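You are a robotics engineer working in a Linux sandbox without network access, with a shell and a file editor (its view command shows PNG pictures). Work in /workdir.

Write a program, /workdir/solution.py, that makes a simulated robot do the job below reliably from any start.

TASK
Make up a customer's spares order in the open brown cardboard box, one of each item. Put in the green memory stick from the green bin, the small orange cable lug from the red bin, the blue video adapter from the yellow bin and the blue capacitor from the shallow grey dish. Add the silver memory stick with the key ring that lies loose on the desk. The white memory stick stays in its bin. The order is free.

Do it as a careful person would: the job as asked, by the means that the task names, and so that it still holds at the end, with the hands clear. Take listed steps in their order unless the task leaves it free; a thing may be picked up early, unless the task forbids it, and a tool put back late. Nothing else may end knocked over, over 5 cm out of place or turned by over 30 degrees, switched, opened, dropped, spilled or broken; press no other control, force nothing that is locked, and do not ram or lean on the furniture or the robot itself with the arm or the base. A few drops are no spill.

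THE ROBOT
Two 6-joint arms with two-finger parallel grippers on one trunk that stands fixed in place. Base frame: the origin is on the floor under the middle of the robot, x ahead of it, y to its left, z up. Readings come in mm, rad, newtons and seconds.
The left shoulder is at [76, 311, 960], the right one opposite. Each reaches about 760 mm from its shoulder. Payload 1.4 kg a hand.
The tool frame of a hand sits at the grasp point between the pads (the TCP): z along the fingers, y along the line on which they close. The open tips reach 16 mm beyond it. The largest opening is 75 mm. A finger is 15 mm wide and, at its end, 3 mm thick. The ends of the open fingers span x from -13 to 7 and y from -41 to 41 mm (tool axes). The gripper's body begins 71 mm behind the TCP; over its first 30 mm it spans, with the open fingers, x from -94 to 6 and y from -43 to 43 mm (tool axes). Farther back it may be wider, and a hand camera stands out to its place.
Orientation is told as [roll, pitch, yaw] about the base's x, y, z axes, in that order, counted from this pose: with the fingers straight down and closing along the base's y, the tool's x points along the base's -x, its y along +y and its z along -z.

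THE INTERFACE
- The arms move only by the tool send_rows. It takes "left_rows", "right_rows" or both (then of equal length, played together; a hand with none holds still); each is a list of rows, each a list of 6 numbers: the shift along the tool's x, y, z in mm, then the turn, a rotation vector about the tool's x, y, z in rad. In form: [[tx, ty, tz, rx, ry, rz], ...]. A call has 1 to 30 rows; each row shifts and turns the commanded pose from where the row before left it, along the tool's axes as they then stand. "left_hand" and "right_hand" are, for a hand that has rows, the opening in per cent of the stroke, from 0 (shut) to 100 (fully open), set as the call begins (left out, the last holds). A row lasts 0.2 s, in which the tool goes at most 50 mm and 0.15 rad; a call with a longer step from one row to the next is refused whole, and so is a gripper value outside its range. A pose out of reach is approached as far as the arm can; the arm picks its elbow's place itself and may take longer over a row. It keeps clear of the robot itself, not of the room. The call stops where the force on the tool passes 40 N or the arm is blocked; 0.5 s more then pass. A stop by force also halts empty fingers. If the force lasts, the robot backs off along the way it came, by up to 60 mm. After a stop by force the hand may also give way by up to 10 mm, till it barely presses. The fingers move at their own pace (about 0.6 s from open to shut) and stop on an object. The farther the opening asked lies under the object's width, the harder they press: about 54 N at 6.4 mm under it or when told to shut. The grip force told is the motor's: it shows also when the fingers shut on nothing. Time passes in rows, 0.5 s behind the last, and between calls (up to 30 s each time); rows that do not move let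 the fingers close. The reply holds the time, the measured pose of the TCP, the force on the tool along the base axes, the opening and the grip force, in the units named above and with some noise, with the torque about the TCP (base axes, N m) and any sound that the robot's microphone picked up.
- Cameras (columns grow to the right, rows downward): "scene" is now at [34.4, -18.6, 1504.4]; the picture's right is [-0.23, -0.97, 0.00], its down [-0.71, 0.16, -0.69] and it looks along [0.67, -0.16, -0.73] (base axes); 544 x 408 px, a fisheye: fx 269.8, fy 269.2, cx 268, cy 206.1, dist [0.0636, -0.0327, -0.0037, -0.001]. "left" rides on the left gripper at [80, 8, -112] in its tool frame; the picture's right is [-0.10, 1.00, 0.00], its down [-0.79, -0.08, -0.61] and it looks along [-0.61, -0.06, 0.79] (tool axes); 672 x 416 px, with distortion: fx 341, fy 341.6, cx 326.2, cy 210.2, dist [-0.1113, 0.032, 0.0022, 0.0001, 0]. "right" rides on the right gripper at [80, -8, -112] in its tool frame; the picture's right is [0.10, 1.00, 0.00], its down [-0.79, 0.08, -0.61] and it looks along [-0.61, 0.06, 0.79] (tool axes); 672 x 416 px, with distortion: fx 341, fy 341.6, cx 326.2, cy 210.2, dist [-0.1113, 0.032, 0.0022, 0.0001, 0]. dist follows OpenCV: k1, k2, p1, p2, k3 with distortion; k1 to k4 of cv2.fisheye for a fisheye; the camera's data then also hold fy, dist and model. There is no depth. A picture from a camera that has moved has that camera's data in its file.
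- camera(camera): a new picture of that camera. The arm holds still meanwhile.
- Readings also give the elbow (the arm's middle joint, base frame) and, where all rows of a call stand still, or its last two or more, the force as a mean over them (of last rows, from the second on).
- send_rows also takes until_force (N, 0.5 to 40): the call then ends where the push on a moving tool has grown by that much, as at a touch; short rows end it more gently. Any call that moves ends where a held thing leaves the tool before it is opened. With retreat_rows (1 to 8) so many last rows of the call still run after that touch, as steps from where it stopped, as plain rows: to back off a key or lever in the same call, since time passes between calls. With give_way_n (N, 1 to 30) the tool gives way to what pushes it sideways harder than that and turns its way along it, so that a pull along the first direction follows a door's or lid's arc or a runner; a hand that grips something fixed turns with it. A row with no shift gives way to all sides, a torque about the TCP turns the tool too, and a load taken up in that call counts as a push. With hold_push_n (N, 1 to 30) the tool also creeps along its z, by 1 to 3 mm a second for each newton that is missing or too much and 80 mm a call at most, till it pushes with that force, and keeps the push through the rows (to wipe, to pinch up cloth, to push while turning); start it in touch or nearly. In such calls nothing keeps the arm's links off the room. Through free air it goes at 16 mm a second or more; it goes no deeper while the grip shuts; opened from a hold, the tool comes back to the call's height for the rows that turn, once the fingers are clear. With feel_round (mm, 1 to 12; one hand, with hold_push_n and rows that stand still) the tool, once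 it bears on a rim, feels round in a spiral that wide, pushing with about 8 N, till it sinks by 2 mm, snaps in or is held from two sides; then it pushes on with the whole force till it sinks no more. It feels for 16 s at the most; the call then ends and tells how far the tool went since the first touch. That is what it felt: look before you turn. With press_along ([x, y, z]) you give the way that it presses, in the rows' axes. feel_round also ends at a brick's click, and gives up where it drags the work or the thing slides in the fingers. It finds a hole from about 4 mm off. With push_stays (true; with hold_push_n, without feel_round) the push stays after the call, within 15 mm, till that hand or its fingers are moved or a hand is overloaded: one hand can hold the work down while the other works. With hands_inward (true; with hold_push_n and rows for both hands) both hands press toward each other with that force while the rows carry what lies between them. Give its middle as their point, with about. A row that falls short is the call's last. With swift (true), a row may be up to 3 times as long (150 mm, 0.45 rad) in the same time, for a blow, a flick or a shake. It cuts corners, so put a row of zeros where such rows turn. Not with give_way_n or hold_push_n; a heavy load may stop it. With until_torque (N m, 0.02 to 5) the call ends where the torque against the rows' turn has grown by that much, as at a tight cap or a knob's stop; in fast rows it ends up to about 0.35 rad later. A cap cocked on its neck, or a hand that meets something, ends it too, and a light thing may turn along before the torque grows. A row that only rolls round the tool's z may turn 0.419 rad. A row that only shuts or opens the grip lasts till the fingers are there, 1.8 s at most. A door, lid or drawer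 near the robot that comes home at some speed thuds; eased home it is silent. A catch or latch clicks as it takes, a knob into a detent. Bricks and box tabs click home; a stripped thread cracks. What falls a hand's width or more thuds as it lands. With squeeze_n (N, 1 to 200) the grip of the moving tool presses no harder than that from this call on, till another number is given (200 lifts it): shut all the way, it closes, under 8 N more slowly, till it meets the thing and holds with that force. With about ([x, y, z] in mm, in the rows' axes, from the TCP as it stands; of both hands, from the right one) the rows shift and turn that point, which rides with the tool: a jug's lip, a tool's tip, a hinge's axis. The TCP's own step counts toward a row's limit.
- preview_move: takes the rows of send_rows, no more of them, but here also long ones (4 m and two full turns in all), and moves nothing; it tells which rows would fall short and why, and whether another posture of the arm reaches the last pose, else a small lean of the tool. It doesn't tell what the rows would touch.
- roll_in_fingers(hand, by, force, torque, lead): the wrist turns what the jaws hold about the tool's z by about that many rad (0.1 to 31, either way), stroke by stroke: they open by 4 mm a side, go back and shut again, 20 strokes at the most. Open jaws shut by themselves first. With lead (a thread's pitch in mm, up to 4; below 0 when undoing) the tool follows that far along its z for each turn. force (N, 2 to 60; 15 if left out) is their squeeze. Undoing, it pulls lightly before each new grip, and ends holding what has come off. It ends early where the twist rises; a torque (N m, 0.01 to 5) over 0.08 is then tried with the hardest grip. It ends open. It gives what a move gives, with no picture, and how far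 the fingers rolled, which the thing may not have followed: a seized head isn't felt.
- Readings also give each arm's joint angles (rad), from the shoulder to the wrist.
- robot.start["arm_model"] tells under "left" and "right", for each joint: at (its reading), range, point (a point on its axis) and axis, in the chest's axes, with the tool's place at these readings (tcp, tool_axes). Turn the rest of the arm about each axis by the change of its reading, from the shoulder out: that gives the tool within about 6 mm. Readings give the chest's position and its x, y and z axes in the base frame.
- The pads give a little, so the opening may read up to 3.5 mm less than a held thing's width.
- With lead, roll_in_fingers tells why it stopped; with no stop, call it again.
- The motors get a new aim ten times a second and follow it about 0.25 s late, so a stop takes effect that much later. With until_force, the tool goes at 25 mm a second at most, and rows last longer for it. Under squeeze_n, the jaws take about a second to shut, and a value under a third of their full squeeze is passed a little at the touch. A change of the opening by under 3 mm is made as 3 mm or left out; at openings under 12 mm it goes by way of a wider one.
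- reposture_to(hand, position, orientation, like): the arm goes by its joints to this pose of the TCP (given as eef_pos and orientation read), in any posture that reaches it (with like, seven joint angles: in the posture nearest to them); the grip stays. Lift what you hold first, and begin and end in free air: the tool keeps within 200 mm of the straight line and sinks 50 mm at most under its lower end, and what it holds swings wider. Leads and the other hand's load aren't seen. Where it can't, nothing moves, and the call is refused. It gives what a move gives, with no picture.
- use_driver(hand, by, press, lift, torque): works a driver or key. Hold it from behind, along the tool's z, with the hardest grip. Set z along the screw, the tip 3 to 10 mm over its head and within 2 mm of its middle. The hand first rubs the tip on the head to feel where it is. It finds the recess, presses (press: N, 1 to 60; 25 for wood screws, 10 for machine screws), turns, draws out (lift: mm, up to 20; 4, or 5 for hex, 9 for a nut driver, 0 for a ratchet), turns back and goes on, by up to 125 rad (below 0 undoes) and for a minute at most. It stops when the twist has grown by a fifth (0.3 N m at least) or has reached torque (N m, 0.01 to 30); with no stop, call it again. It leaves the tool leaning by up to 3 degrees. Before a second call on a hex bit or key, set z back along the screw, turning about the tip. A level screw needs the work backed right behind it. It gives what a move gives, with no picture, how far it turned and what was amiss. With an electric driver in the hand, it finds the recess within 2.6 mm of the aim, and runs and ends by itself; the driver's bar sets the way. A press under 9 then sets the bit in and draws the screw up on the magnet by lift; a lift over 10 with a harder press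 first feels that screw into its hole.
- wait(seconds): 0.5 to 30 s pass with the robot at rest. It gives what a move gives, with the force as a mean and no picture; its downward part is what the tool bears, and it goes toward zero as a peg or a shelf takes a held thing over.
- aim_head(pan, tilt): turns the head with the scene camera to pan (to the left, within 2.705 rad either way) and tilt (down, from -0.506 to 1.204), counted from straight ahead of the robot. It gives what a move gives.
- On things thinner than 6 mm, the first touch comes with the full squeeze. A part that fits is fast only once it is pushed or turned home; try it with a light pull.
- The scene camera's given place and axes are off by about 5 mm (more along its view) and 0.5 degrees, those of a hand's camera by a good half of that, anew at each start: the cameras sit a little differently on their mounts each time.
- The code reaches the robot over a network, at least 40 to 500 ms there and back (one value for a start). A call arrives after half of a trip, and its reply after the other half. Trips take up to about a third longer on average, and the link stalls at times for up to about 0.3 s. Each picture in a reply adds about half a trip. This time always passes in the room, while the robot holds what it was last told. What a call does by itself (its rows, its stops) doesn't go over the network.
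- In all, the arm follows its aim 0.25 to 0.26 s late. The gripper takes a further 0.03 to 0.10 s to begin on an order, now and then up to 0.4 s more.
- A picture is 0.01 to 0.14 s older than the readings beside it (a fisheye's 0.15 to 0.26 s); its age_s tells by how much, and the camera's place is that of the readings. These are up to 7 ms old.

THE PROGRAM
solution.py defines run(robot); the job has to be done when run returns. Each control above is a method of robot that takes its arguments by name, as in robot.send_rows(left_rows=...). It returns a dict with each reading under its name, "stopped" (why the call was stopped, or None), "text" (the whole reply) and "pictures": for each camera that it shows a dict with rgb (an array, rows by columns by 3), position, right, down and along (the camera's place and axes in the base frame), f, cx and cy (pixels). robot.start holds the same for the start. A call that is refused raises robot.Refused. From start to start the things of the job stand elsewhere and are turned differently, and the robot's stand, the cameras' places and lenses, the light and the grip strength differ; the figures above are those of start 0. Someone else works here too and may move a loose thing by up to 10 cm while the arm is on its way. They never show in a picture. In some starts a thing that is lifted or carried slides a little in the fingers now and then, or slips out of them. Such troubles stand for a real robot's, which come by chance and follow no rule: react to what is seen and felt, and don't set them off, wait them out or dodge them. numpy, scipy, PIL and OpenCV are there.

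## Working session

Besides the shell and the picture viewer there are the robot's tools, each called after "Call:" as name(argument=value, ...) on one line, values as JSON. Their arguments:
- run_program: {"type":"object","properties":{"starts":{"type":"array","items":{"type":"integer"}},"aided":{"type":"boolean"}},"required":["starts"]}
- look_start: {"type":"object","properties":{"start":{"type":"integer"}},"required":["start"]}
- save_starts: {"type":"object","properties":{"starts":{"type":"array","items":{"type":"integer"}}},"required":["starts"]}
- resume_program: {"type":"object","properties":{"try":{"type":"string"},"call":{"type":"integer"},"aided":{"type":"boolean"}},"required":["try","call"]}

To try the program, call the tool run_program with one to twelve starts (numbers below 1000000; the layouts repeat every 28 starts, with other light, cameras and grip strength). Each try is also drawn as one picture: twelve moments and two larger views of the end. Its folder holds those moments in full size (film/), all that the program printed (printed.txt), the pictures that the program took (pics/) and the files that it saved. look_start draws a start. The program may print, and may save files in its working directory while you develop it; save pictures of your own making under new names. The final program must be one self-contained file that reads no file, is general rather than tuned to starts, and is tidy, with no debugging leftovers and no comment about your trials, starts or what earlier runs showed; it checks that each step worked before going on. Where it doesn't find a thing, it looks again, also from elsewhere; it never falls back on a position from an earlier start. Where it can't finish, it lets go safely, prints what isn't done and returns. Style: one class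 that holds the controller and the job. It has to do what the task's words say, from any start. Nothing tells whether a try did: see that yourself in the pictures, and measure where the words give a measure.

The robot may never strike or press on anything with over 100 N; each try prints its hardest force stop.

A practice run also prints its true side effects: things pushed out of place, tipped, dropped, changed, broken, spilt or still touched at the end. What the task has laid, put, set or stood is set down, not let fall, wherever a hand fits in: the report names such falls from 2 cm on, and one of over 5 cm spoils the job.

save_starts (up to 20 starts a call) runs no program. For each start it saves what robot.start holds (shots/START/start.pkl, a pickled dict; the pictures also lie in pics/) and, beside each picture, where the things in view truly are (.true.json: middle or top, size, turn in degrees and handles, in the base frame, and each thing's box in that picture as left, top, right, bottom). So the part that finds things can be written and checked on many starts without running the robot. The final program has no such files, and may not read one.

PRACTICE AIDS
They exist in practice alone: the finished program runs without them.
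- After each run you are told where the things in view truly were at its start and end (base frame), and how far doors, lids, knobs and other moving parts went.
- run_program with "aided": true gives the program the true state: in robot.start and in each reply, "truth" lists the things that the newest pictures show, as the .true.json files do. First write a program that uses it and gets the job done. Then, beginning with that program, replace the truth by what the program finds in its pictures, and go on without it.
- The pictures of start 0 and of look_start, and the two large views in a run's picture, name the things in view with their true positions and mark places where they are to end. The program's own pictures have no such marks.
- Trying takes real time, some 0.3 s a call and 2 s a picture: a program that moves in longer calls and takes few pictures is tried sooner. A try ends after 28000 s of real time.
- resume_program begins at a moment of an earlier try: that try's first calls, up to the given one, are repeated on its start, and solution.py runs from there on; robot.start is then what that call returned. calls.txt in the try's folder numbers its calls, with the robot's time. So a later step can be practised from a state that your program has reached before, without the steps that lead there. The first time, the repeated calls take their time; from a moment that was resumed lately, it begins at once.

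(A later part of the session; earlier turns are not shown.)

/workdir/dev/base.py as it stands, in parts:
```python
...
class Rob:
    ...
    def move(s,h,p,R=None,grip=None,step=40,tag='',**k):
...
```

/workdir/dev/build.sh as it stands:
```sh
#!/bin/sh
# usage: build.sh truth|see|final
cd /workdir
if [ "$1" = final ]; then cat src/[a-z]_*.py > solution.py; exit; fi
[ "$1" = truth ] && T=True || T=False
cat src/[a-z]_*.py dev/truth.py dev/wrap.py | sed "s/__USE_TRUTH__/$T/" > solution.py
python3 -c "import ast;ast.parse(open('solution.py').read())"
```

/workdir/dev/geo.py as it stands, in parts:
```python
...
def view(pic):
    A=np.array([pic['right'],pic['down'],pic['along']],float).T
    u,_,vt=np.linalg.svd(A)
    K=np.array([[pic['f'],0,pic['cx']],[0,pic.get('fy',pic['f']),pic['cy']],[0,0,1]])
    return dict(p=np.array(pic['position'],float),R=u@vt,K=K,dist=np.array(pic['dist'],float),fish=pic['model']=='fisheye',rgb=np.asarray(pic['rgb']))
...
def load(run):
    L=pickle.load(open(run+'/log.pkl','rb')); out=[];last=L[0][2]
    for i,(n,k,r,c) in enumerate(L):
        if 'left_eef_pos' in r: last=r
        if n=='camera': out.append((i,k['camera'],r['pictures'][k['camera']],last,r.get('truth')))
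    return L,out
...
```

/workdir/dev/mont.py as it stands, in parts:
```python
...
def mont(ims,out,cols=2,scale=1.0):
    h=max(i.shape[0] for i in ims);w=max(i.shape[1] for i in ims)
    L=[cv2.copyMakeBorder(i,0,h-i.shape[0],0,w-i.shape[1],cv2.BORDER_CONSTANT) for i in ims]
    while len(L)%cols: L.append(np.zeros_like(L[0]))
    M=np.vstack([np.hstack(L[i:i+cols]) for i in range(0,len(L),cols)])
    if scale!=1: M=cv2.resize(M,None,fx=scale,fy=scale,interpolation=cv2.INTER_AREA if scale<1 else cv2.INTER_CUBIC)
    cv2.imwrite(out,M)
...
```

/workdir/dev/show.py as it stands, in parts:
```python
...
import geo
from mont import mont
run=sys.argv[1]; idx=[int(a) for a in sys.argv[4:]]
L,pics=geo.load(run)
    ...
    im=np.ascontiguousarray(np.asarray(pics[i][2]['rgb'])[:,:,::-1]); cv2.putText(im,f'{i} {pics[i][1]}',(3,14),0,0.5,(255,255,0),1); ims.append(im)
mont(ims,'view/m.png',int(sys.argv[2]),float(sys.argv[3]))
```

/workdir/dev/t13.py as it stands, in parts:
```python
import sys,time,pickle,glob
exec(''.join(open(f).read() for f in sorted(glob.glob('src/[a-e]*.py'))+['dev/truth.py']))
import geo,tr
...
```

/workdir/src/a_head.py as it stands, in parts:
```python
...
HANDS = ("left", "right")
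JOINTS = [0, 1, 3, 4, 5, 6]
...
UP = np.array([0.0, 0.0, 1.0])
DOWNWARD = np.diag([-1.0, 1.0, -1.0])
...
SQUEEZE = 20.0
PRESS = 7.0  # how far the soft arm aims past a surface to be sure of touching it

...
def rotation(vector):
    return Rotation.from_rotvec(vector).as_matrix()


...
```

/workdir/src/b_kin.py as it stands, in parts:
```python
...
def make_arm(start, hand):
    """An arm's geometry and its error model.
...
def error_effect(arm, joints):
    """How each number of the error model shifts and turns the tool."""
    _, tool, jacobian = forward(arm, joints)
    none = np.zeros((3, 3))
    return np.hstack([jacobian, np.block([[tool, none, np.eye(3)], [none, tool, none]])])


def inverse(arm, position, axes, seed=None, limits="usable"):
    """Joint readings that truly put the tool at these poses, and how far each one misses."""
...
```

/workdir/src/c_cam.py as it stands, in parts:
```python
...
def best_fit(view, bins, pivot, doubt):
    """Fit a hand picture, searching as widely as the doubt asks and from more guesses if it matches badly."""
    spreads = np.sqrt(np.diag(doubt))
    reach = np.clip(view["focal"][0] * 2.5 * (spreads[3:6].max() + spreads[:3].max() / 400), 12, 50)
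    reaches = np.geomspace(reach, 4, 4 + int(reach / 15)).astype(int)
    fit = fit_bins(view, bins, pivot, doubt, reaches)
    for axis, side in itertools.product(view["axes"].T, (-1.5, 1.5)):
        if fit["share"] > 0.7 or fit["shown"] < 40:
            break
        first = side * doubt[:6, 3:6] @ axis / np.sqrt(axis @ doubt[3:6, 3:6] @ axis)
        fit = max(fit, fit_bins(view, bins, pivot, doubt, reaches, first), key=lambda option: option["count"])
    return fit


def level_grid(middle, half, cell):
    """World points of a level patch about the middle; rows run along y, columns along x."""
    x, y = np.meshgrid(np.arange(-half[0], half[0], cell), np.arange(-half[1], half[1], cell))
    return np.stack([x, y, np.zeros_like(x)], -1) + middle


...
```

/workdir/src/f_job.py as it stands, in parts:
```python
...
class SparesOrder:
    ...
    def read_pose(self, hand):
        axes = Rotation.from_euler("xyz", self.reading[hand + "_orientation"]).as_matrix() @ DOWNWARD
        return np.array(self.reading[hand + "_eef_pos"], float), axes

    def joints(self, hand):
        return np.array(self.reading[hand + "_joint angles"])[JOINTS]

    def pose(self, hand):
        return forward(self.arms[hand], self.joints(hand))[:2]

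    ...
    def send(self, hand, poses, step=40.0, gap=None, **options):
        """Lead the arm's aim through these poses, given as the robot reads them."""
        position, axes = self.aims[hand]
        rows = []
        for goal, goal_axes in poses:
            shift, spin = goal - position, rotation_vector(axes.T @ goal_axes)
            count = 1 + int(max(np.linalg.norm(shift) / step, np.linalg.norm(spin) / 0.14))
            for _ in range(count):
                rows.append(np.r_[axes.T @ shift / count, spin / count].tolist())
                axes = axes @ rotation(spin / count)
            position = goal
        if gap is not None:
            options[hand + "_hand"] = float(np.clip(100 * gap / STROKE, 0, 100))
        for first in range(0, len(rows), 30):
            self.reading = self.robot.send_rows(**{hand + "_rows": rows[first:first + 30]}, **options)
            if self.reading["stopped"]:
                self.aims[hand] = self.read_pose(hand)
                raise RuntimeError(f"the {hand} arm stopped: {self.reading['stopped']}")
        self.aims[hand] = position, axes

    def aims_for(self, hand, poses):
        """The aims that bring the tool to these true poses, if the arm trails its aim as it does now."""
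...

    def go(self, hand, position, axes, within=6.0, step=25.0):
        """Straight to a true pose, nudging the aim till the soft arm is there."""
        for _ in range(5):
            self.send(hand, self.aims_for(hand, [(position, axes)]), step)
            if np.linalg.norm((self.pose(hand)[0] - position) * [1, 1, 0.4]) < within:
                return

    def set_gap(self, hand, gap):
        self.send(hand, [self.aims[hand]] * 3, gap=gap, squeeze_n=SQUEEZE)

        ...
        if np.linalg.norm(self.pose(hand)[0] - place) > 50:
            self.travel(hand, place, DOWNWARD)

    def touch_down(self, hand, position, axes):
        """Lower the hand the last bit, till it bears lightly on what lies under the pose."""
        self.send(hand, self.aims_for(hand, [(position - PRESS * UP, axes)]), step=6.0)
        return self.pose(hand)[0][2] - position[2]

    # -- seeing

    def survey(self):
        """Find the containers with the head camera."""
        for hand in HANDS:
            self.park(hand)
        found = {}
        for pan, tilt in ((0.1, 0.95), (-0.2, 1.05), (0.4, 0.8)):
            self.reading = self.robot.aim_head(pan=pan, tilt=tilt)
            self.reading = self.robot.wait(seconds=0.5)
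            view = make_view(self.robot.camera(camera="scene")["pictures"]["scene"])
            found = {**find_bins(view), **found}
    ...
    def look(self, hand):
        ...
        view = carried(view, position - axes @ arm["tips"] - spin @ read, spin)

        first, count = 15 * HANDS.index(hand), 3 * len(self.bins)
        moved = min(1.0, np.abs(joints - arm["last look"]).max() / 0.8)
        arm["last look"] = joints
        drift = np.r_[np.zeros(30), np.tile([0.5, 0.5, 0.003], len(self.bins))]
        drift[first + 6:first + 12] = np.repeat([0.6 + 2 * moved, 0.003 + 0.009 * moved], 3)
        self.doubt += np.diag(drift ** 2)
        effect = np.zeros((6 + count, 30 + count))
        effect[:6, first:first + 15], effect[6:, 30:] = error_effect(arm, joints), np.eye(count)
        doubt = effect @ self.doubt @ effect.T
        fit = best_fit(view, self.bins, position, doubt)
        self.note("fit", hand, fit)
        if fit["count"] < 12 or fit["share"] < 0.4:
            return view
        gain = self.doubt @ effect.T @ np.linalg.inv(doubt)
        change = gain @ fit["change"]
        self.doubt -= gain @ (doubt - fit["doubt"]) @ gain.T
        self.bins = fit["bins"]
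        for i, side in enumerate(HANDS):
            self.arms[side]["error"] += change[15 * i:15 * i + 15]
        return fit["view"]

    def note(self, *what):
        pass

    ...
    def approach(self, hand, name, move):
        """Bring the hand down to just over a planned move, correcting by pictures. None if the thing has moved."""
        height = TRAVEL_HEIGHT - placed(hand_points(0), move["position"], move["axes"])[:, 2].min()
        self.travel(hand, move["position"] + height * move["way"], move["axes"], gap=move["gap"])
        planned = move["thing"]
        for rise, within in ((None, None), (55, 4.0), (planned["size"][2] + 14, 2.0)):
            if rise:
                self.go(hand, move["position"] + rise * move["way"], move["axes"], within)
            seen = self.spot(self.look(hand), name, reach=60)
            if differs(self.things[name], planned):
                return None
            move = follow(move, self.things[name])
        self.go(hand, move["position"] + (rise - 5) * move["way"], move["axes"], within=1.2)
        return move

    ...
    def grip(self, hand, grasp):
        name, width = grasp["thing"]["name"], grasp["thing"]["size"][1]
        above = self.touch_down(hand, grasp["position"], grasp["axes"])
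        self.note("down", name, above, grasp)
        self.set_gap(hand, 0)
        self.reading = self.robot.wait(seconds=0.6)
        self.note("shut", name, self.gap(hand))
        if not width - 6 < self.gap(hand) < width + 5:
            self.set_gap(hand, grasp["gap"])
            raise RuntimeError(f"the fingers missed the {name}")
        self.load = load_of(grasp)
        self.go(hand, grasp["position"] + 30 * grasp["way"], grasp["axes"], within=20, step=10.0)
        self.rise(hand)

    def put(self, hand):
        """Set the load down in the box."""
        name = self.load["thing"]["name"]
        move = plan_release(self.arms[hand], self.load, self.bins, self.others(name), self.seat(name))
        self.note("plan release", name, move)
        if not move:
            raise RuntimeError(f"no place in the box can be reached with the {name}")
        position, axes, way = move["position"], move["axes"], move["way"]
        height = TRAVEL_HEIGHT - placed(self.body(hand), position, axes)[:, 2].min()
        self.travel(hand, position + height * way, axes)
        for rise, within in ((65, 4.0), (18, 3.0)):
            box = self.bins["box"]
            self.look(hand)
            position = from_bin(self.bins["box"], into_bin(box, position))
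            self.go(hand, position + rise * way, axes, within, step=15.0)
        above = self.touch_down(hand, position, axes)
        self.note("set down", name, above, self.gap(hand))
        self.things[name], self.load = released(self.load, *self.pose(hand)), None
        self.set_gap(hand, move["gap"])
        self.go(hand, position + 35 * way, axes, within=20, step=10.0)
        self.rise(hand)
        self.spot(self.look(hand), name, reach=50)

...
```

```bash
cd /workdir && cut -c1-200 runs/007_start7/notes.txt
```

```text
5 t9 spot key stick (array([ 638., -119.,  760.]), -5) err (array([0., 0., 0.]), 0)
7 t12 fit right 247 0.89 [0.2 0.6 5.8] [ 0.6  1.3 -4. ] tips [-2.2 -1.   4.5] {}
9 t16 fit right 173 0.90 [-0.5  5.5 -0.6] [-0.1 -0.4 -0.1] tips [-2.5 -1.   5.5] {}
11 t21 fit right 130 0.80 [-0.8 -0.2 -0.5] [-0.   0.  -0.2] tips [-2.2 -1.   5.5] {}
13 t24 fit right 116 0.99 [-2.7  0.9 -0.2] [-0.   0.1 -0. ] tips [-2.5 -1.   5.5] {}
13 t24 spot key stick (array([ 635.7, -120.9,  760. ]), -5) err (array([0., 0., 0.]), 0)
13 t24 plan key stick {'position': array([ 630.4, -120.4,  776.9]), 'gap': np.float64(42.5), 'tilt': np.float64(30.0), 'skew': np.float64(0.0), 'score': np.float64(34.6)}
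15 t27 fit right 5 0.71 [-0.4  0.1 -0.2] [-0. -0.  0.] tips [-2.5 -1.   5.5] {}
15 t27 spot key stick (array([ 635.7, -120.9,  760. ]), -5) err (array([0., 0., 0.]), 0)
18 t30    go 3 z832 [-0.8 -1.7 -8.7] [-0.4  0.5 -0.2] lag [-1.   2.8 -3.8] [0.6, 0.5, 0.1] 42.9
19 t30 fit right 0 0.00 [0. 0. 0.] [0. 0. 0.] tips [-2.5 -1.   5.5] {}
19 t30 spot key stick (array([ 635.7, -120.9,  760. ]), -5) err (array([0., 0., 0.]), 0)
21 t32    go 2 z798 [-0.  -1.8 -0.9] [-0.2 -0.1 -0. ] lag [-0.8  1.4  6.8] [-10.6, -3.3, 0.8] 42.9
22 t32 fit right 0 0.00 [0. 0. 0.] [0. 0. 0.] tips [-2.5 -1.   5.5] {}
22 t32 spot key stick (array([ 635.7, -120.9,  760. ]), -5) err (array([0., 0., 0.]), 0)
25 t34    go 3 z793 [0.5 0.4 0.1] [0.  0.1 0.1] lag [1.7 2.2 6.1] [5.6, 3.1, 0.9] 42.9
26 t36    touch [-2.8 -0.8 -1.2] lag [-1.1  2.3 12. ] [-16.1, -6.0, 2.9]
26 t36 down key stick -1.2
28 t40 shut key stick 13.3
29 t42    go 1 z807 [ -4.3  -3.6 -20.4] [-0.3  1.3  0.1] lag [-1.1  1.  -8.4] [7.6, 2.9, -2.3] 13.3
30 t44    go 1 z888 [ 0.3 -1.7 -3.7] [-0.3  0.7  0. ] lag [ -1.   -0.2 -12.5] [-0.5, -1.3, -2.7] 13.3
30 t44 plan release key stick {'position': array([485.9,  54.6, 780.9]), 'gap': np.float64(26.5), 'score': np.float64(23.5), 'tilt': np.float64(30.0), 'fall': np.float64(0.0), 'room': np.float64(20.8)
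32 t46 fit right 137 0.94 [-1.2 -0.8 -1.4] [-0.3  0.2  0.3] tips [-2.5 -1.   5.5] {}
34 t48    go 2 z846 [-0.9  0.4  1.4] [ 0.  -0.3 -0.2] lag [-0.9  3.8  8.2] [0.1, 0.4, 2.2] 13.3
35 t48 fit right 114 0.99 [0.2 0.2 0.6] [ 0.1 -0.1 -0. ] tips [-2.5 -1.   5.5] {}
37 t50    go 2 z799 [ 1.9  0.5 -0.9] [ 0.1 -0.1  0.1] lag [0.1 0.5 1.3] [1.7, 2.4, -0.3] 13.3
38 t52    touch [ 1.   1.9 -0.9] lag [1.  3.  7.5] [-8.1, -8.0, 0.4]
38 t52 set down key stick -0.9308725090523922 13.3
40 t55    go 1 z816 [ -1.8  -3.4 -14.1] [-0.6  1.1  0.1] lag [ 0.6  0.4 -5.9] [1.4, 0.2, -0.5] 26.1
41 t56    go 1 z888 [-3.1 -2.9 -4.8] [-0.5  0.8  0.2] lag [ -1.7  -2.4 -10.9] [-1.2, -2.6, -3.4] 26.1
42 t56 fit right 137 0.94 [ 0.9 -0.7 -0.3] [-0.1 -0.  -0.2] tips [-2.5 -1.   5.5] {}
42 t56 spot key stick (array([489.2,  53.2, 764. ]), -8) err (array([0., 0., 0.]), 0)
44 t59 fit right 184 0.91 [ 2.8  2.8 -0.6] [ 0.1  0.1 -0.2] tips [-2.5 -1.   5.5] {}
44 t59 spot adapter (array([383.3, -80.8, 764. ]), 270) err (array([0., 0., 0.]), 0)
44 t59 plan adapter {'position': array([383.3, -82.7, 780. ]), 'gap': np.int64(46), 'tilt': np.float64(0.0), 'skew': np.float64(0.0), 'score': np.float64(36.6)}
46 t64 fit right 162 0.93 [ 0.3 -2.   1. ] [-0.5 -0.2 -0.3] tips [-2.5 -1.   5.5] {}
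46 t64 spot adapter (array([383.2, -80.6, 764. ]), 270) err (array([0., 0., 0.]), 0)
48 t66    go 2 z835 [-1.6 -1.  -2.3] [-0.2  0.  -0. ] lag [0.1 0.5 5.4] [1.9, 0.8, 1.1] 44.9
49 t66 fit right 149 0.94 [-0.2 -0.3  0.3] [-0.  -0.1  0.1] tips [-2.5 -1.   5.5] {}
49 t66 spot adapter (array([383.2, -80.8, 764. ]), 270) err (array([0., 0., 0.]), 0)
51 t68    go 2 z808 [-0.  -0.8 -2. ] [0.  0.1 0.4] lag [2.1 1.3 3.1] [-2.7, -1.8, 0.4] 44.9
52 t68 fit right 115 0.86 [-0.3  0.9  0.5] [-0.  -0.1  0.2] tips [-2.5 -1.   5.5] {}
52 t68 spot adapter (array([383.3, -80.8, 764. ]), 270) err (array([0., 0., 0.]), 0)
57 t73    go 5 z803 [-0.4 -0.  -1.6] [-0.1  0.1 -0.1] lag [-1.1  1.3 -1.4] [1.4, 1.1, -0.1] 44.9
58 t74    touch [3.7 2.7 4.3] lag [2.6 4.2 9.9] [0.1, -0.8, 5.1]
58 t74 down adapter 4.3
60 t79 shut adapter 17.6
61 t80    go 1 z810 [ -6.2  -6.7 -17.5] [-1.5  1.1 -0. ] lag [-4.7 -2.  -8.4] [1.4, 0.0, -1.9] 17.6
62 t82    go 1 z887 [2.2 1.3 1.2] [ 0.2 -0.3 -0.1] lag [-2.6 -0.6 -7.1] [-3.4, -2.8, -2.6] 17.6
62 t82 plan release adapter {'position': array([370.7,  60.1, 780. ]), 'gap': np.int64(30), 'score': np.float64(19.2), 'tilt': np.float64(0.0), 'fall': np.float64(0.0), 'room': np.float64(16.3)}
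64 t85 fit right 161 0.76 [-0.6 -0.7 -0. ] [ 0.3 -0.1 -0.4] tips [-2.5 -1.   5.5] {}
65 t86    go 1 z845 [-0.5  0.8  0.5] [-0.  -0.   0.1] lag [ 0.3 -0.4  3. ] [-8.4, -9.7, -1.6] 17.6
66 t86 fit right 138 0.72 [-0.3  0.2 -1.2] [ 0.   0.1 -0.3] tips [-2.5 -1.   5.5] {'yellow': (2, 35)}
67 t88    go 1 z798 [ 0.4 -0.   1.3] [-0.   0.1 -0.3] lag [ 0.7 -0.1  4.6] [-9.4, -10.5, 1.0] 17.6
68 t90    touch [-0.8 -0.2  4.2] lag [-0.2 -0.6 15.1] [-5.0, -6.1, 4.2]
68 t90 set down adapter 4.191817130823324 17.6
70 t92    go 1 z815 [ -3.6  -3.6 -19.5] [-1.6  1.5  0.1] lag [ 0.4  0.4 -6.5] [7.6, 9.4, -1.3] 30.4
71 t94    go 1 z886 [-0.8 -0.9 -1.5] [-0.4  0.4 -0. ] lag [-0.2 -0.5 -8.4] [3.9, 4.0, -1.3] 30.4
72 t94 fit right 186 0.89 [-0.2  0.7 -0.7] [0.1 0.  0.1] tips [-2.5 -1.   5.5] {}
72 t94 spot adapter (array([366.2,  60. , 764. ]), 218) err (array([0., 0., 0.]), 0)
74 t97 fit right 168 0.83 [-0.1 -0.6  1. ] [ 0.1 -0.1  0.5] tips [-2.5 -1.   5.5] {'box': (17, 29)}
74 t97 spot capacitor (array([ 383.6, -200. ,  764. ]), 180) err (array([0., 0., 0.]), 0)
74 t97 plan capacitor {'position': array([ 381.7, -203.2,  780.6]), 'gap': np.int64(44), 'tilt': np.float64(7.0), 'skew': np.float64(0.0), 'score': np.float64(28.8)}
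76 t101 fit right 119 0.64 [-0.3 -0.9  0.7] [-0.1  0.   0.1] tips [-2.5 -1.   5.5] {'box': (5, 30)}
76 t101 spot capacitor (array([ 383.4, -200.1,  764. ]), 180) err (array([0., 0., 0.]), 0)
77 t103    go 1 z836 [2.7 0.3 6.3] [ 0.3 -1.1  0.3] lag [ 4.  -0.1  5. ] [-0.6, -1.8, 2.0] 44.9
78 t103 fit right 101 0.52 [ 0.2 -0.4  0.4] [ 0.  -0.1 -0. ] tips [-2.5 -1.   5.5] {'box': (23, 47), 'yellow': (21, 66)}
78 t103 spot capacitor (array([ 383.2, -200.1,  764. ]), 180) err (array([0., 0., 0.]), 0)
79 t105    go 1 z819 [-1.3 -1.4 -1.6] [ 0.2  0.2 -0.1] lag [ 2.9 -1.2  3.6] [-5.6, -1.6, 1.7] 44.9
80 t105 fit right 59 0.41 [-0.2  0.2  0.2] [ 0.  -0.   0.1] tips [-2.5 -1.   5.5] {'box': (20, 36), 'yellow': (6, 48), 'dish': (33, 61)}
80 t105 spot capacitor (array([ 383.2, -200.1,  764. ]), 180) err (array([0., 0., 0.]), 0)
82 t107    go 2 z814 [-0.8  0.3 -1.3] [0.1 0.3 0.1] lag [-0.4 -1.2  0.5] [-2.5, -1.2, 0.4] 44.9
83 t109    touch [ 4.6  1.8 -0.2] lag [3.5 0.9 7.2] [-0.7, -1.2, 4.0]
83 t109 down capacitor -0.2
85 t113 shut capacitor 14.8
86 t115    go 1 z811 [ -5.2  -2.9 -13.2] [-0.4  1.1 -0. ] lag [-3.3 -0.7 -5.9] [-0.3, 0.5, -3.2] 14.8
87 t116    go 1 z887 [0.7 1.  0.4] [ 0.  -0.2 -0. ] lag [-2.5  0.7 -5.4] [-1.0, 0.3, -2.1] 14.8
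87 t116 plan release capacitor {'position': array([362.6, 108.3, 780.6]), 'gap': np.int64(28), 'score': np.float64(13.6), 'tilt': np.float64(7.0), 'fall': np.float64(0.0), 'room': np.float64(16.1)}
89 t120 fit right 110 0.82 [-0.3  0.1 -1.2] [-0.3  0.2 -0.2] tips [-2.5 -1.   5.5] {}
90 t121    go 1 z846 [-0.7 -1.3  0.6] [-0.3  0.2 -0.3] lag [-2.4 -0.5  3.2] [-6.8, -8.9, -0.4] 14.8
91 t121 fit right 88 0.86 [-0.7  0.3  0.1] [-0.  -0.1  0. ] tips [-2.5 -1.   5.5] {}
92 t122    go 1 z799 [0.5 0.3 0.2] [-0.3  0.1 -0.3] lag [-2.1 -0.3  3.2] [-7.1, -9.4, 0.2] 14.8
93 t124    touch [0.1 0.2 0.9] lag [-2.1  0.2 11.1] [-7.2, -9.6, 3.3]
93 t124 set down capacitor 0.8717878438404796 14.8
95 t127    go 1 z816 [ -0.2  -1.5 -19.3] [-0.9  0.5  0.3] lag [ 0.6 -0.6 -8. ] [6.0, 8.9, -1.3] 28.1
97 t129    go 2 z887 [-2.5 -2.7 -6. ] [-1.2  0.8 -0.2] lag [-2.   0.3  1.6] [-3.8, -5.2, -0.5] 28.1
98 t129 fit right 86 0.75 [ 0.5 -0.5  0.2] [-0.1 -0.1  0.2] tips [-2.5 -1.   5.5] {}
98 t129 spot capacitor (array([362.7, 111.3, 764. ]), -156) err (array([0., 0., 0.]), 0)
101 t137 fit left 223 0.98 [2.  4.2 0.2] [-2.  -0.7 -1.3] tips [-1.   2.   0.5] {}
103 t140 fit left 160 0.91 [-0.4 -0.   0.4] [ 0.3 -0.3  0. ] tips [-1.   2.   0.5] {}
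105 t146 fit left 156 0.86 [ 0.7 -2.   0.7] [ 0.3  0.2 -0.2] tips [-1.   2.   0.5] {'box': (19, 37)}
107 t149 fit left 79 0.99 [ 0.5  1.4 -0.9] [-0.  -0.   0.2] tips [-1.   2.   0.5] {}
107 t149 spot green stick (array([392.6, 288.1, 764. ]), 89) err (array([0., 0., 0.]), 0)
107 t149 spot white stick (array([392.6, 362.1, 764. ]), 89) err (array([0., 0., 0.]), 0)
107 t149 plan green stick {'position': array([392.6, 289.2, 780. ]), 'gap': np.int64(47), 'tilt': np.float64(0.0), 'skew': np.float64(0.0), 'score': np.float64(34.6)}
109 t154 fit left 98 0.95 [-1.7  0.  -0.4] [ 0.3  0.1 -0.1] tips [-1.   2.   0.5] {}
109 t154 spot green stick (array([392.6, 288. , 764. ]), 89) err (array([0., 0., 0.]), 0)
110 t156    go 1 z835 [ 1.  -0.3  5.3] [-0.1 -0.6 -0.1] lag [0.9 0.6 2. ] [0.6, 0.0, 2.1] 47.2
111 t156 fit left 87 0.95 [-0.2 -0.5  0.3] [ 0.2 -0.2 -0.1] tips [-1.   2.   0.5] {}
111 t156 spot green stick (array([392.6, 288. , 764. ]), 90) err (array([0., 0., 0.]), 0)
112 t157    go 1 z803 [-0.5 -1.2  1.1] [ 0.1 -0.1 -0.5] lag [ 0.4 -0.5  3.5] [-2.6, 0.2, 2.8] 47.2
113 t157 fit left 70 0.99 [ 0.2 -0.3  0.6] [ 0.1 -0.1 -0.1] tips [-1.   2.   0.5] {}
113 t157 spot green stick (array([392.5, 288. , 764. ]), 90) err (array([0., 0., 0.]), 0)
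116 t160    go 3 z798 [ 0.8  0.2 -0.5] [-0.1 -0.   0.1] lag [ 1.7 -0.7  0.4] [0.5, -0.3, 0.6] 47.2
117 t161    touch [ 0.5 -0.1 -1. ] lag [ 2.2 -0.8  6.7] [-0.9, -0.8, 4.9]
117 t161 down green stick -1.0
119 t166 shut green stick 18.3
120 t167    go 1 z810 [ -4.2   0.4 -12.3] [0.3 1.1 0. ] lag [-3.4  0.4 -5.7] [0.5, -0.3, -2.6] 18.3
121 t168    go 1 z886 [1.5 0.1 0.4] [-0.1  0.2  0.1] lag [-1.7  0.6 -5. ] [0.9, -0.2, -2.2] 18.3
121 t168 plan release green stick {'position': array([412.9, 122.5, 780. ]), 'gap': np.int64(31), 'score': np.float64(18.1), 'tilt': np.float64(0.0), 'fall': np.float64(0.0), 'room': np.float64(17.0)}
123 t172 fit left 141 0.72 [ 1.4  1.3 -1.5] [ 0.  -0.1  0.2] tips [-1.   2.   0.5] {'dish': (0, 20)}
124 t173    go 1 z845 [ 2.  -0.7  2.5] [0.1 0.4 0.3] lag [2.5 2.  4.8] [-2.6, 2.0, 1.2] 18.3
125 t173 fit left 130 0.68 [-0.   0.1 -0.2] [ 0.1 -0.   0. ] tips [-1.   2.   0.5] {'dish': (0, 21)}
126 t176    go 1 z798 [ 1.  -2.   0.2] [-0.3 -0.3  0.1] lag [4.  0.5 4.9] [1.3, -0.1, 1.3] 18.3
127 t177    touch [ 0.4 -1.6 -0.7] lag [ 4.3 -0.7 11. ] [-1.3, 1.2, 4.7]
127 t177 set down green stick -0.6726293751971752 18.3
129 t180    go 1 z815 [ -7.2   3.1 -19.2] [ 1.   1.5 -0.3] lag [-2.1  3.7 -7.1] [4.5, -2.3, -3.2] 31.6
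130 t182    go 1 z886 [ 1.1 -0.1  0.2] [ 0.2  0.2 -0. ] lag [-0.9  3.9 -6.9] [0.0, 0.4, -2.5] 31.6
131 t182 fit left 77 0.40 [ 0.1 -0.1 -0.2] [ 0.  -0.   0.1] tips [-1.   2.   0.5] {'box': (0, 97)}
131 t182 spot green stick (array([414.3, 120.3, 764. ]), -236) err (array([0., 0., 0.]), 0)
133 t184 fit left 77 0.91 [1.3 0.2 0.7] [-0.3  0.3  0. ] tips [-1.   2.   0.5] {'box': (8, 16)}
133 t184 spot lug (array([572.9, 275.4, 764. ]), -177) err (array([0., 0., 0.]), 0)
133 t184 plan lug {'position': array([571. , 275.4, 780.6]), 'gap': np.int64(38), 'tilt': np.float64(7.0), 'skew': np.float64(0.0), 'score': np.float64(39.5)}
135 t188 fit left 84 0.64 [-0.1 -0.3  0.1] [-0.1 -0.1 -0. ] tips [-1.   2.   0.5] {'box': (17, 30)}
135 t188 spot lug (array([573.4, 275.5, 764. ]), -177) err (array([0., 0., 0.]), 0)
136 t190    go 1 z836 [-1.7  0.2  6.1] [-0.1  0.1  0.2] lag [-1.2  0.9  1.3] [-12.6, 1.0, -1.5] 39.0
137 t190 fit left 66 0.80 [0.3 0.8 0.3] [ 0.1 -0.1 -0. ] tips [-1.   2.   0.5] {'box': (9, 19)}
137 t190 spot lug (array([573.7, 275.2, 764. ]), -177) err (array([0., 0., 0.]), 0)
138 t191    go 1 z804 [ 0.2 -0.2  2.8] [ 0.  -0.4 -0. ] lag [-1.3  0.9  4.3] [-10.1, 1.1, 0.0] 39.0
139 t191 fit left 51 0.82 [-0.2  0.4 -0.1] [ 0.  -0.1  0. ] tips [-0.8  2.   0.5] {}
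139 t191 spot lug (array([573.9, 275.1, 764. ]), -177) err (array([0., 0., 0.]), 0)
141 t193    go 2 z799 [ 0.5 -0.4 -1.4] [ 0.2 -0.1 -0.2] lag [1.4 1.7 3.6] [-8.5, 0.0, -0.1] 39.0
142 t194    touch [-1.3 -0.4 -0.6] lag [-0.2  2.   9.7] [-14.1, 2.0, 2.2]
142 t194 down lug -0.6
144 t199 shut lug 10.1
145 t200    go 1 z811 [ -3.4  -0.9 -18. ] [-0.   1.1 -0.1] lag [-0.8  0.3 -7.1] [11.3, -0.2, -1.0] 10.1
146 t202    go 1 z887 [-0.1  1.  -2.7] [ 0.   0.3 -0. ] lag [-0.7  1.2 -9.6] [7.7, 0.5, -0.5] 10.1
146 t202 plan release lug {'position': array([471.1, 133.8, 780.6]), 'gap': np.int64(22), 'score': np.float64(23.4), 'tilt': np.float64(7.0), 'fall': np.float64(0.0), 'room': np.float64(21.0)}
148 t205 fit left 93 0.52 [ 0.8  2.4 -1. ] [-0. -0.  0.] tips [-0.8  2.   0.5] {'box': (43, 95), 'yellow': (13, 26)}
150 t208    go 2 z846 [-1.1 -0.2 -2.1] [-0.1  0.  -0.2] lag [1.9 2.3 5.7] [4.7, -2.3, 1.7] 10.1
151 t208 fit left 82 0.55 [ 0.5  0.4 -0.2] [ 0.   0.1 -0.1] tips [-0.8  2.   0.5] {'box': (38, 78), 'yellow': (12, 23)}
152 t210    go 1 z799 [ 1.2 -2.4  0.8] [-0.2 -0.1  0.1] lag [3.4 0.7 6.9] [0.5, -0.8, 1.6] 10.1
153 t212    touch [-0.  -1.6 -1.5] lag [ 3.9 -0.1 12.2] [-0.3, -0.4, 2.7]
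153 t212 set down lug -1.4531148848913062 10.1
155 t215    go 1 z816 [ -7.5   1.6 -21.1] [ 1.1  2.  -0.1] lag [-2.2  2.3 -7.5] [1.7, -0.4, -3.7] 21.8
156 t216    go 1 z887 [-0.  -3.6 -0.5] [ 0.1  0.1 -0.1] lag [-2.  -0.3 -7.6] [1.5, -1.1, -1.9] 21.8
157 t216 fit left 70 0.43 [ 0.8 -0.3 -0.4] [-0.  -0.1 -0.1] tips [-0.8  2.   0.5] {'red': (0, 26), 'yellow': (7, 21)}
157 t216 spot lug (array([469.7, 131.8, 764. ]), 79) err (array([0., 0., 0.]), 0)
```

View /workdir/runs/007_start7/film.png

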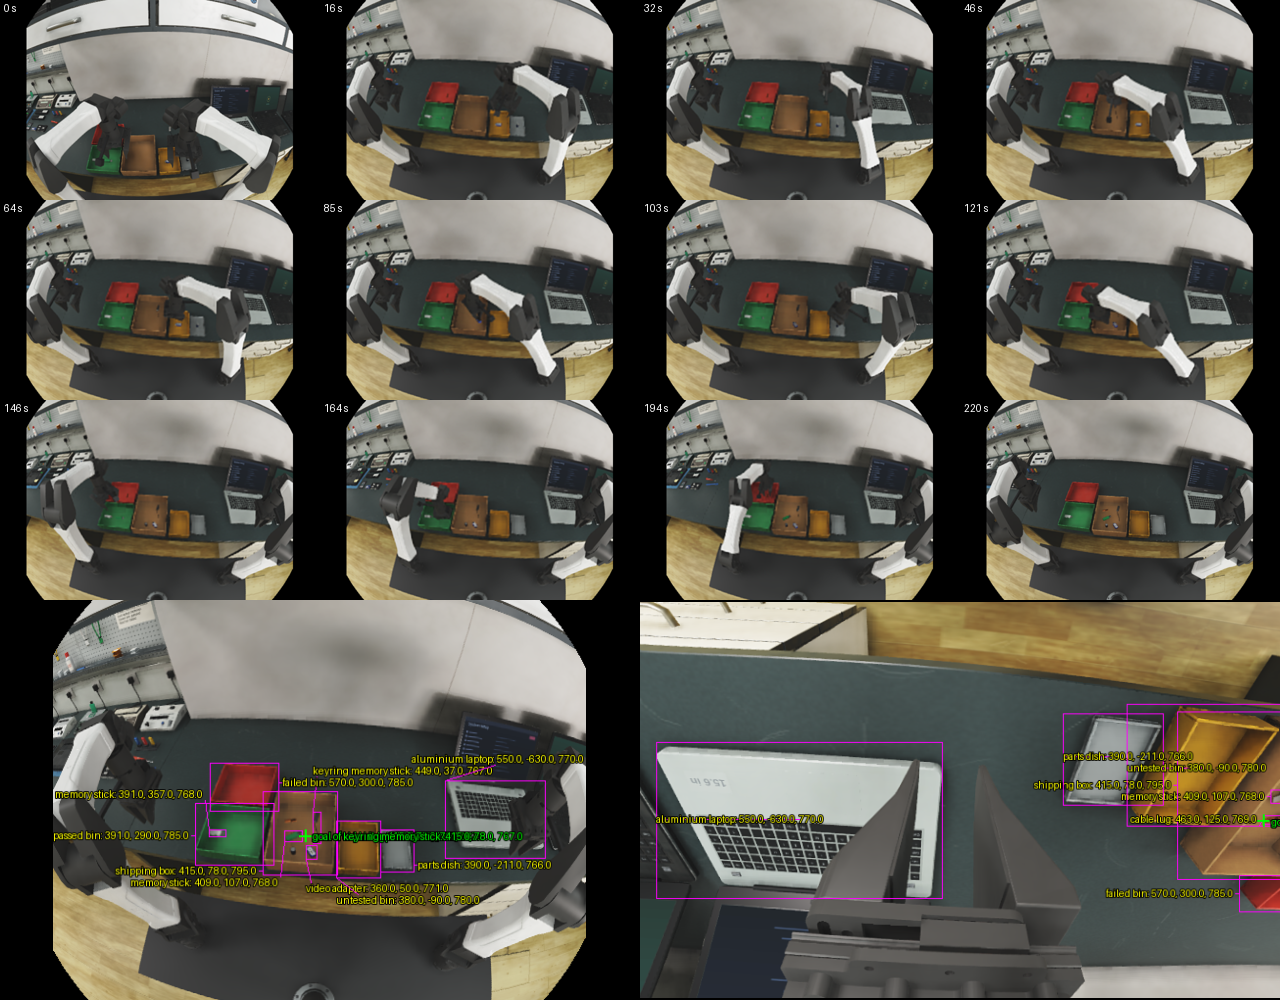

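```bash
cd /workdir && cat > dev/lag.py <<'EOF'
import sys,time,pickle,glob
exec(''.join(open(f).read() for f in sorted(glob.glob('src/[a-e]*.py'))))
np.set_printoptions(precision=1,suppress=True,linewidth=200,floatmode='fixed',sign=' ')
import matplotlib; matplotlib.use('Agg'); import matplotlib.pyplot as plt
def data(run):
    L=pickle.load(open(run+'/log.pkl','rb')); st=L[0][2]; D=[]
    for hand in HANDS:
        arm=make_arm(st,hand); rp=lambda r:(np.array(r[hand+'_eef_pos'],float),Rotation.from_euler('xyz',r[hand+'_orientation']).as_matrix()@DOWNWARD)
        p,R=rp(st); q0=np.array(st[hand+'_joint angles'])[JOINTS]; qa0=q0
        for e in L[1:]:
            if e[0]!='send_rows' or hand+'_rows' not in e[1]: continue
            for row in e[1][hand+'_rows']: p=p+R@row[:3]; R=R@rotation(row[3:])
            q=np.array(e[2][hand+'_joint angles'])[JOINTS]; qa=inverse(arm,p,R,q,'range')[0]
            D.append((hand,q-q0,qa-q,q,qa-qa0)); q0=q; qa0=qa
    return D
runs=sys.argv[1:]
fig,ax=plt.subplots(2*len(runs),6,figsize=(17,4.4*len(runs)))
for k,run in enumerate(runs):
  D=data(run)
  for i,hand in enumerate(HANDS):
    dq=np.array([d[1] for d in D if d[0]==hand]); lag=np.array([d[2] for d in D if d[0]==hand]); q=np.array([d[3] for d in D if d[0]==hand])
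    for j in range(6):
        a=ax[2*k+i,j]; a.scatter(np.arcsinh(dq[:,j]*500),lag[:,j]*1000,c=q[:,1],s=10); a.set_title(f'{hand} {j}',fontsize=8); a.grid()
plt.tight_layout(); plt.savefig('view/m.png',dpi=90)
EOF
python3 dev/lag.py runs/007_start7
```

```text
Traceback (most recent call last):
  File "/workdir/dev/lag.py", line 4, in <module>
    import matplotlib; matplotlib.use('Agg'); import matplotlib.pyplot as plt
    ^^^^^^^^^^^^^^^^^
ModuleNotFoundError: No module named 'matplotlib'
```

View /workdir/view/m.png

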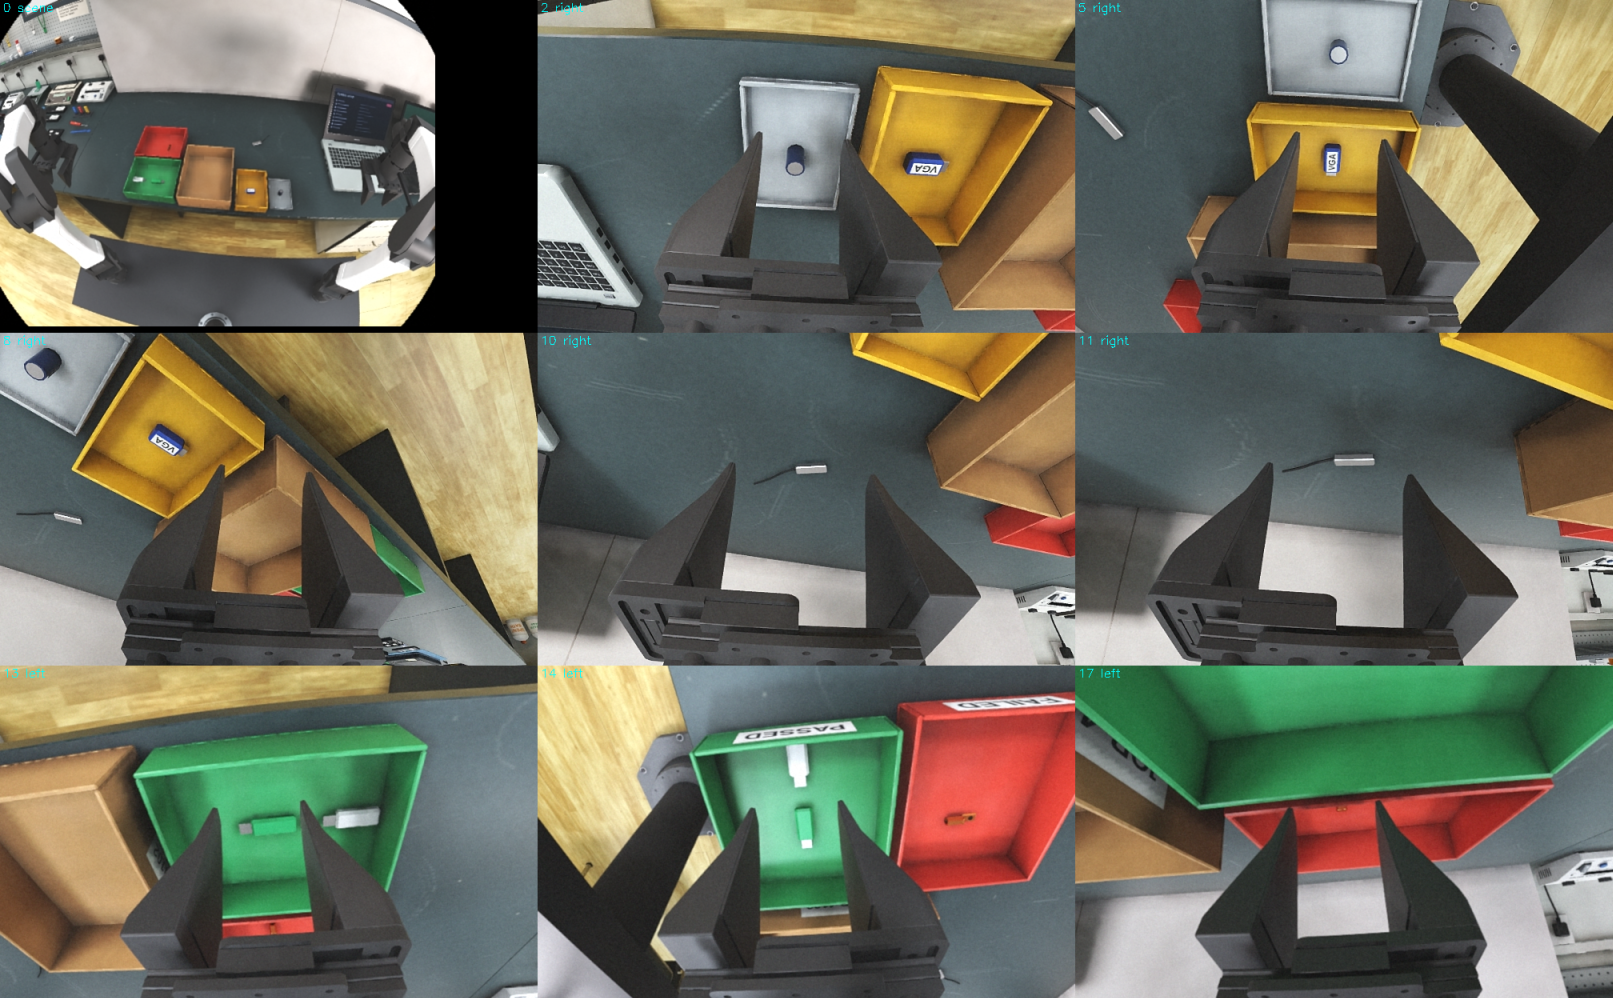

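```bash
cd /workdir && python3 - <<'EOF'
s=open('dev/lag.py').read()
s=s.replace("import matplotlib; matplotlib.use('Agg'); import matplotlib.pyplot as plt\n","from mont import mont\n")
s=s[:s.index('runs=sys.argv')]+'''ims=[]
for run in sys.argv[1:]:
  D=data(run)
  for i,hand in enumerate(HANDS):
    dq=np.array([d[1] for d in D if d[0]==hand]); lag=np.array([d[2] for d in D if d[0]==hand]); q=np.array([d[3] for d in D if d[0]==hand])
    for j in range(6):
        im=np.full((240,240,3),255,np.uint8)
        for g in range(-30,31,10): cv2.line(im,(0,120-g*4),(240,120-g*4),(200,200,200) if g else (0,0,0))
        cv2.line(im,(120,0),(120,240),(0,0,0)); cv2.putText(im,f'{hand} {j}',(3,14),0,0.5,(0,0,255),1)
        for x,y in zip(np.arcsinh(dq[:,j]*500),lag[:,j]*1000): cv2.circle(im,(int(120+15*x),int(120-4*y)),2,(255,0,0),-1)
        ims.append(im)
mont(ims,'view/m.png',6,1)
'''
open('dev/lag.py','w').write(s)
EOF
python3 dev/lag.py runs/007_start7
```

```text
(no output)
```

View /workdir/view/m.png

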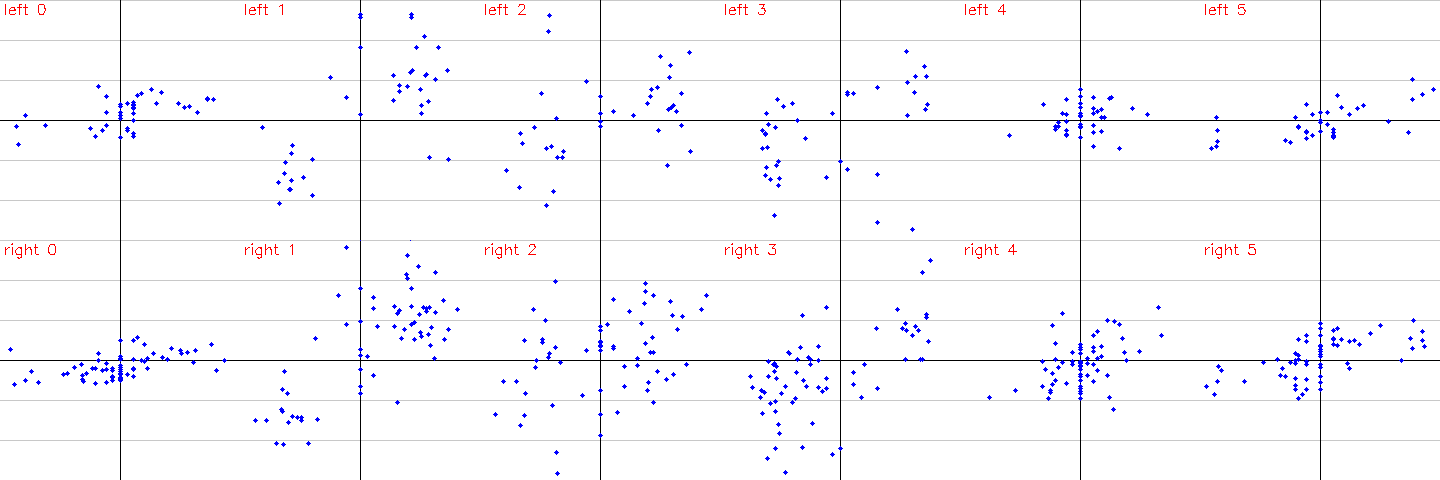

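```bash
cd /workdir && python3 - <<'EOF'
s=open('src/f_job.py').read()
old=s[s.index('    def go(self'):s.index('    def set_gap')]
new='''    def go(self, hand, position, axes, within=8.0, step=25.0):
        """Straight to a true pose, nudging the aim till the soft arm is there."""
        goal = position
        for _ in range(4):
            self.send(hand, self.aims_for(hand, [(goal, axes)]), step)
            miss = self.pose(hand)[0] - position
            if np.linalg.norm(miss[:2]) < within and abs(miss[2]) < within + 4:
                return
            goal = position + np.clip(miss[2], -3, 3) * UP

'''
s=s.replace(old,new)
old=s[s.index('    def touch_down'):s.index('    # -- seeing')]
new='''    def touch_down(self, hand, position, axes):
        """Lower the hand till something stops it. Returns how far over the pose that is."""
        height = np.inf
        for _ in range(4):
            goal = np.r_[position[:2], min(position[2], height) - PRESS]
            self.send(hand, self.aims_for(hand, [(goal, axes)]), step=6.0)
            before, height = height, self.pose(hand)[0][2]
            if before - height < 1:
                break
        return height - position[2]

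    def ease(self, hand):
        """Stop pressing, so that moving fingers don't drag what they stand on."""
        self.send(hand, [self.read_pose(hand)], step=6.0)

'''
s=s.replace(old,new)
s=s.replace('''        self.go(hand, move["position"] + (rise - 5) * move["way"], move["axes"], within=1.2)
        return move''','''        return move''')
s=s.replace('(planned["size"][2] + 14, 2.0)','(planned["size"][2] + 16, 2.5)')
s=s.replace('''        self.note("down", name, above, grasp)
''','''        self.note("down", name, above, grasp)
        self.ease(hand)
        if above > 5:
            raise RuntimeError(f"the fingers came down on something beside the {name}")
''')
s=s.replace('''        self.things[name], self.load = released''','''        self.ease(hand)
        self.things[name], self.load = released''')
s=s.replace('''self.go(hand, grasp["position"] + 30 * grasp["way"], grasp["axes"], within=20, step=10.0)''','''self.go(hand, grasp["position"] + 35 * grasp["way"], grasp["axes"], within=20, step=12.0)''')
s=s.replace('''        effect = np.zeros((6 + count, 30 + count))
        effect[:6, first:first + 15], effect[6:, 30:] = error_effect(arm, joints), np.eye(count)
        doubt = effect @ self.doubt @ effect.T
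        fit = best_fit(view, self.bins, position, doubt)
''','''        effect = np.zeros((6 + count, 30 + count))
        effect[:6, first:first + 15], effect[6:, 30:] = error_effect(arm, joints), np.eye(count)
        fit = best_fit(view, self.bins, position, effect @ self.doubt @ effect.T)
        if astray(fit):
            nudges = np.concatenate([np.array([10, 10, 0.08]) * (name in astray(fit)) for name in self.bins])
            wider = self.doubt + np.diag(np.r_[np.zeros(30), nudges] ** 2)
            second = best_fit(view, self.bins, position, effect @ wider @ effect.T)
            if second["count"] > fit["count"] + 8:
                fit, self.doubt = second, wider
        doubt = effect @ self.doubt @ effect.T
''')
open('src/f_job.py','w').write(s)
s=open('src/c_cam.py').read()
s=s.replace('''    reach = np.clip(view["focal"][0] * 2.5 * (spreads[3:6].max() + spreads[:3].max() / 400), 12, 50)''','''    reach = np.clip(view["focal"][0] * 2.5 * (spreads[3:6].max() + spreads.max() / 400), 12, 50)''')
s=s.replace('''        if fit["share"] > 0.7 or fit["shown"] < 40:''','''        if fit["share"] > 0.7 or fit["shown"] < 40 or spreads[3:6].max() < 0.02:''')
s=s.replace('''def level_grid(''','''def astray(fit):
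    """The containers that are well in view and yet don't match."""
    return [name for name, (hits, shown) in fit["matched"].items() if shown > 20 and hits < 0.6 * shown]


def level_grid(''')
open('src/c_cam.py','w').write(s)
s=open('src/a_head.py').read()
s=s.replace('PRESS = 7.0','PRESS = 4.0')
open('src/a_head.py','w').write(s)
EOF
dev/build.sh truth
```

```text
(no output)
```

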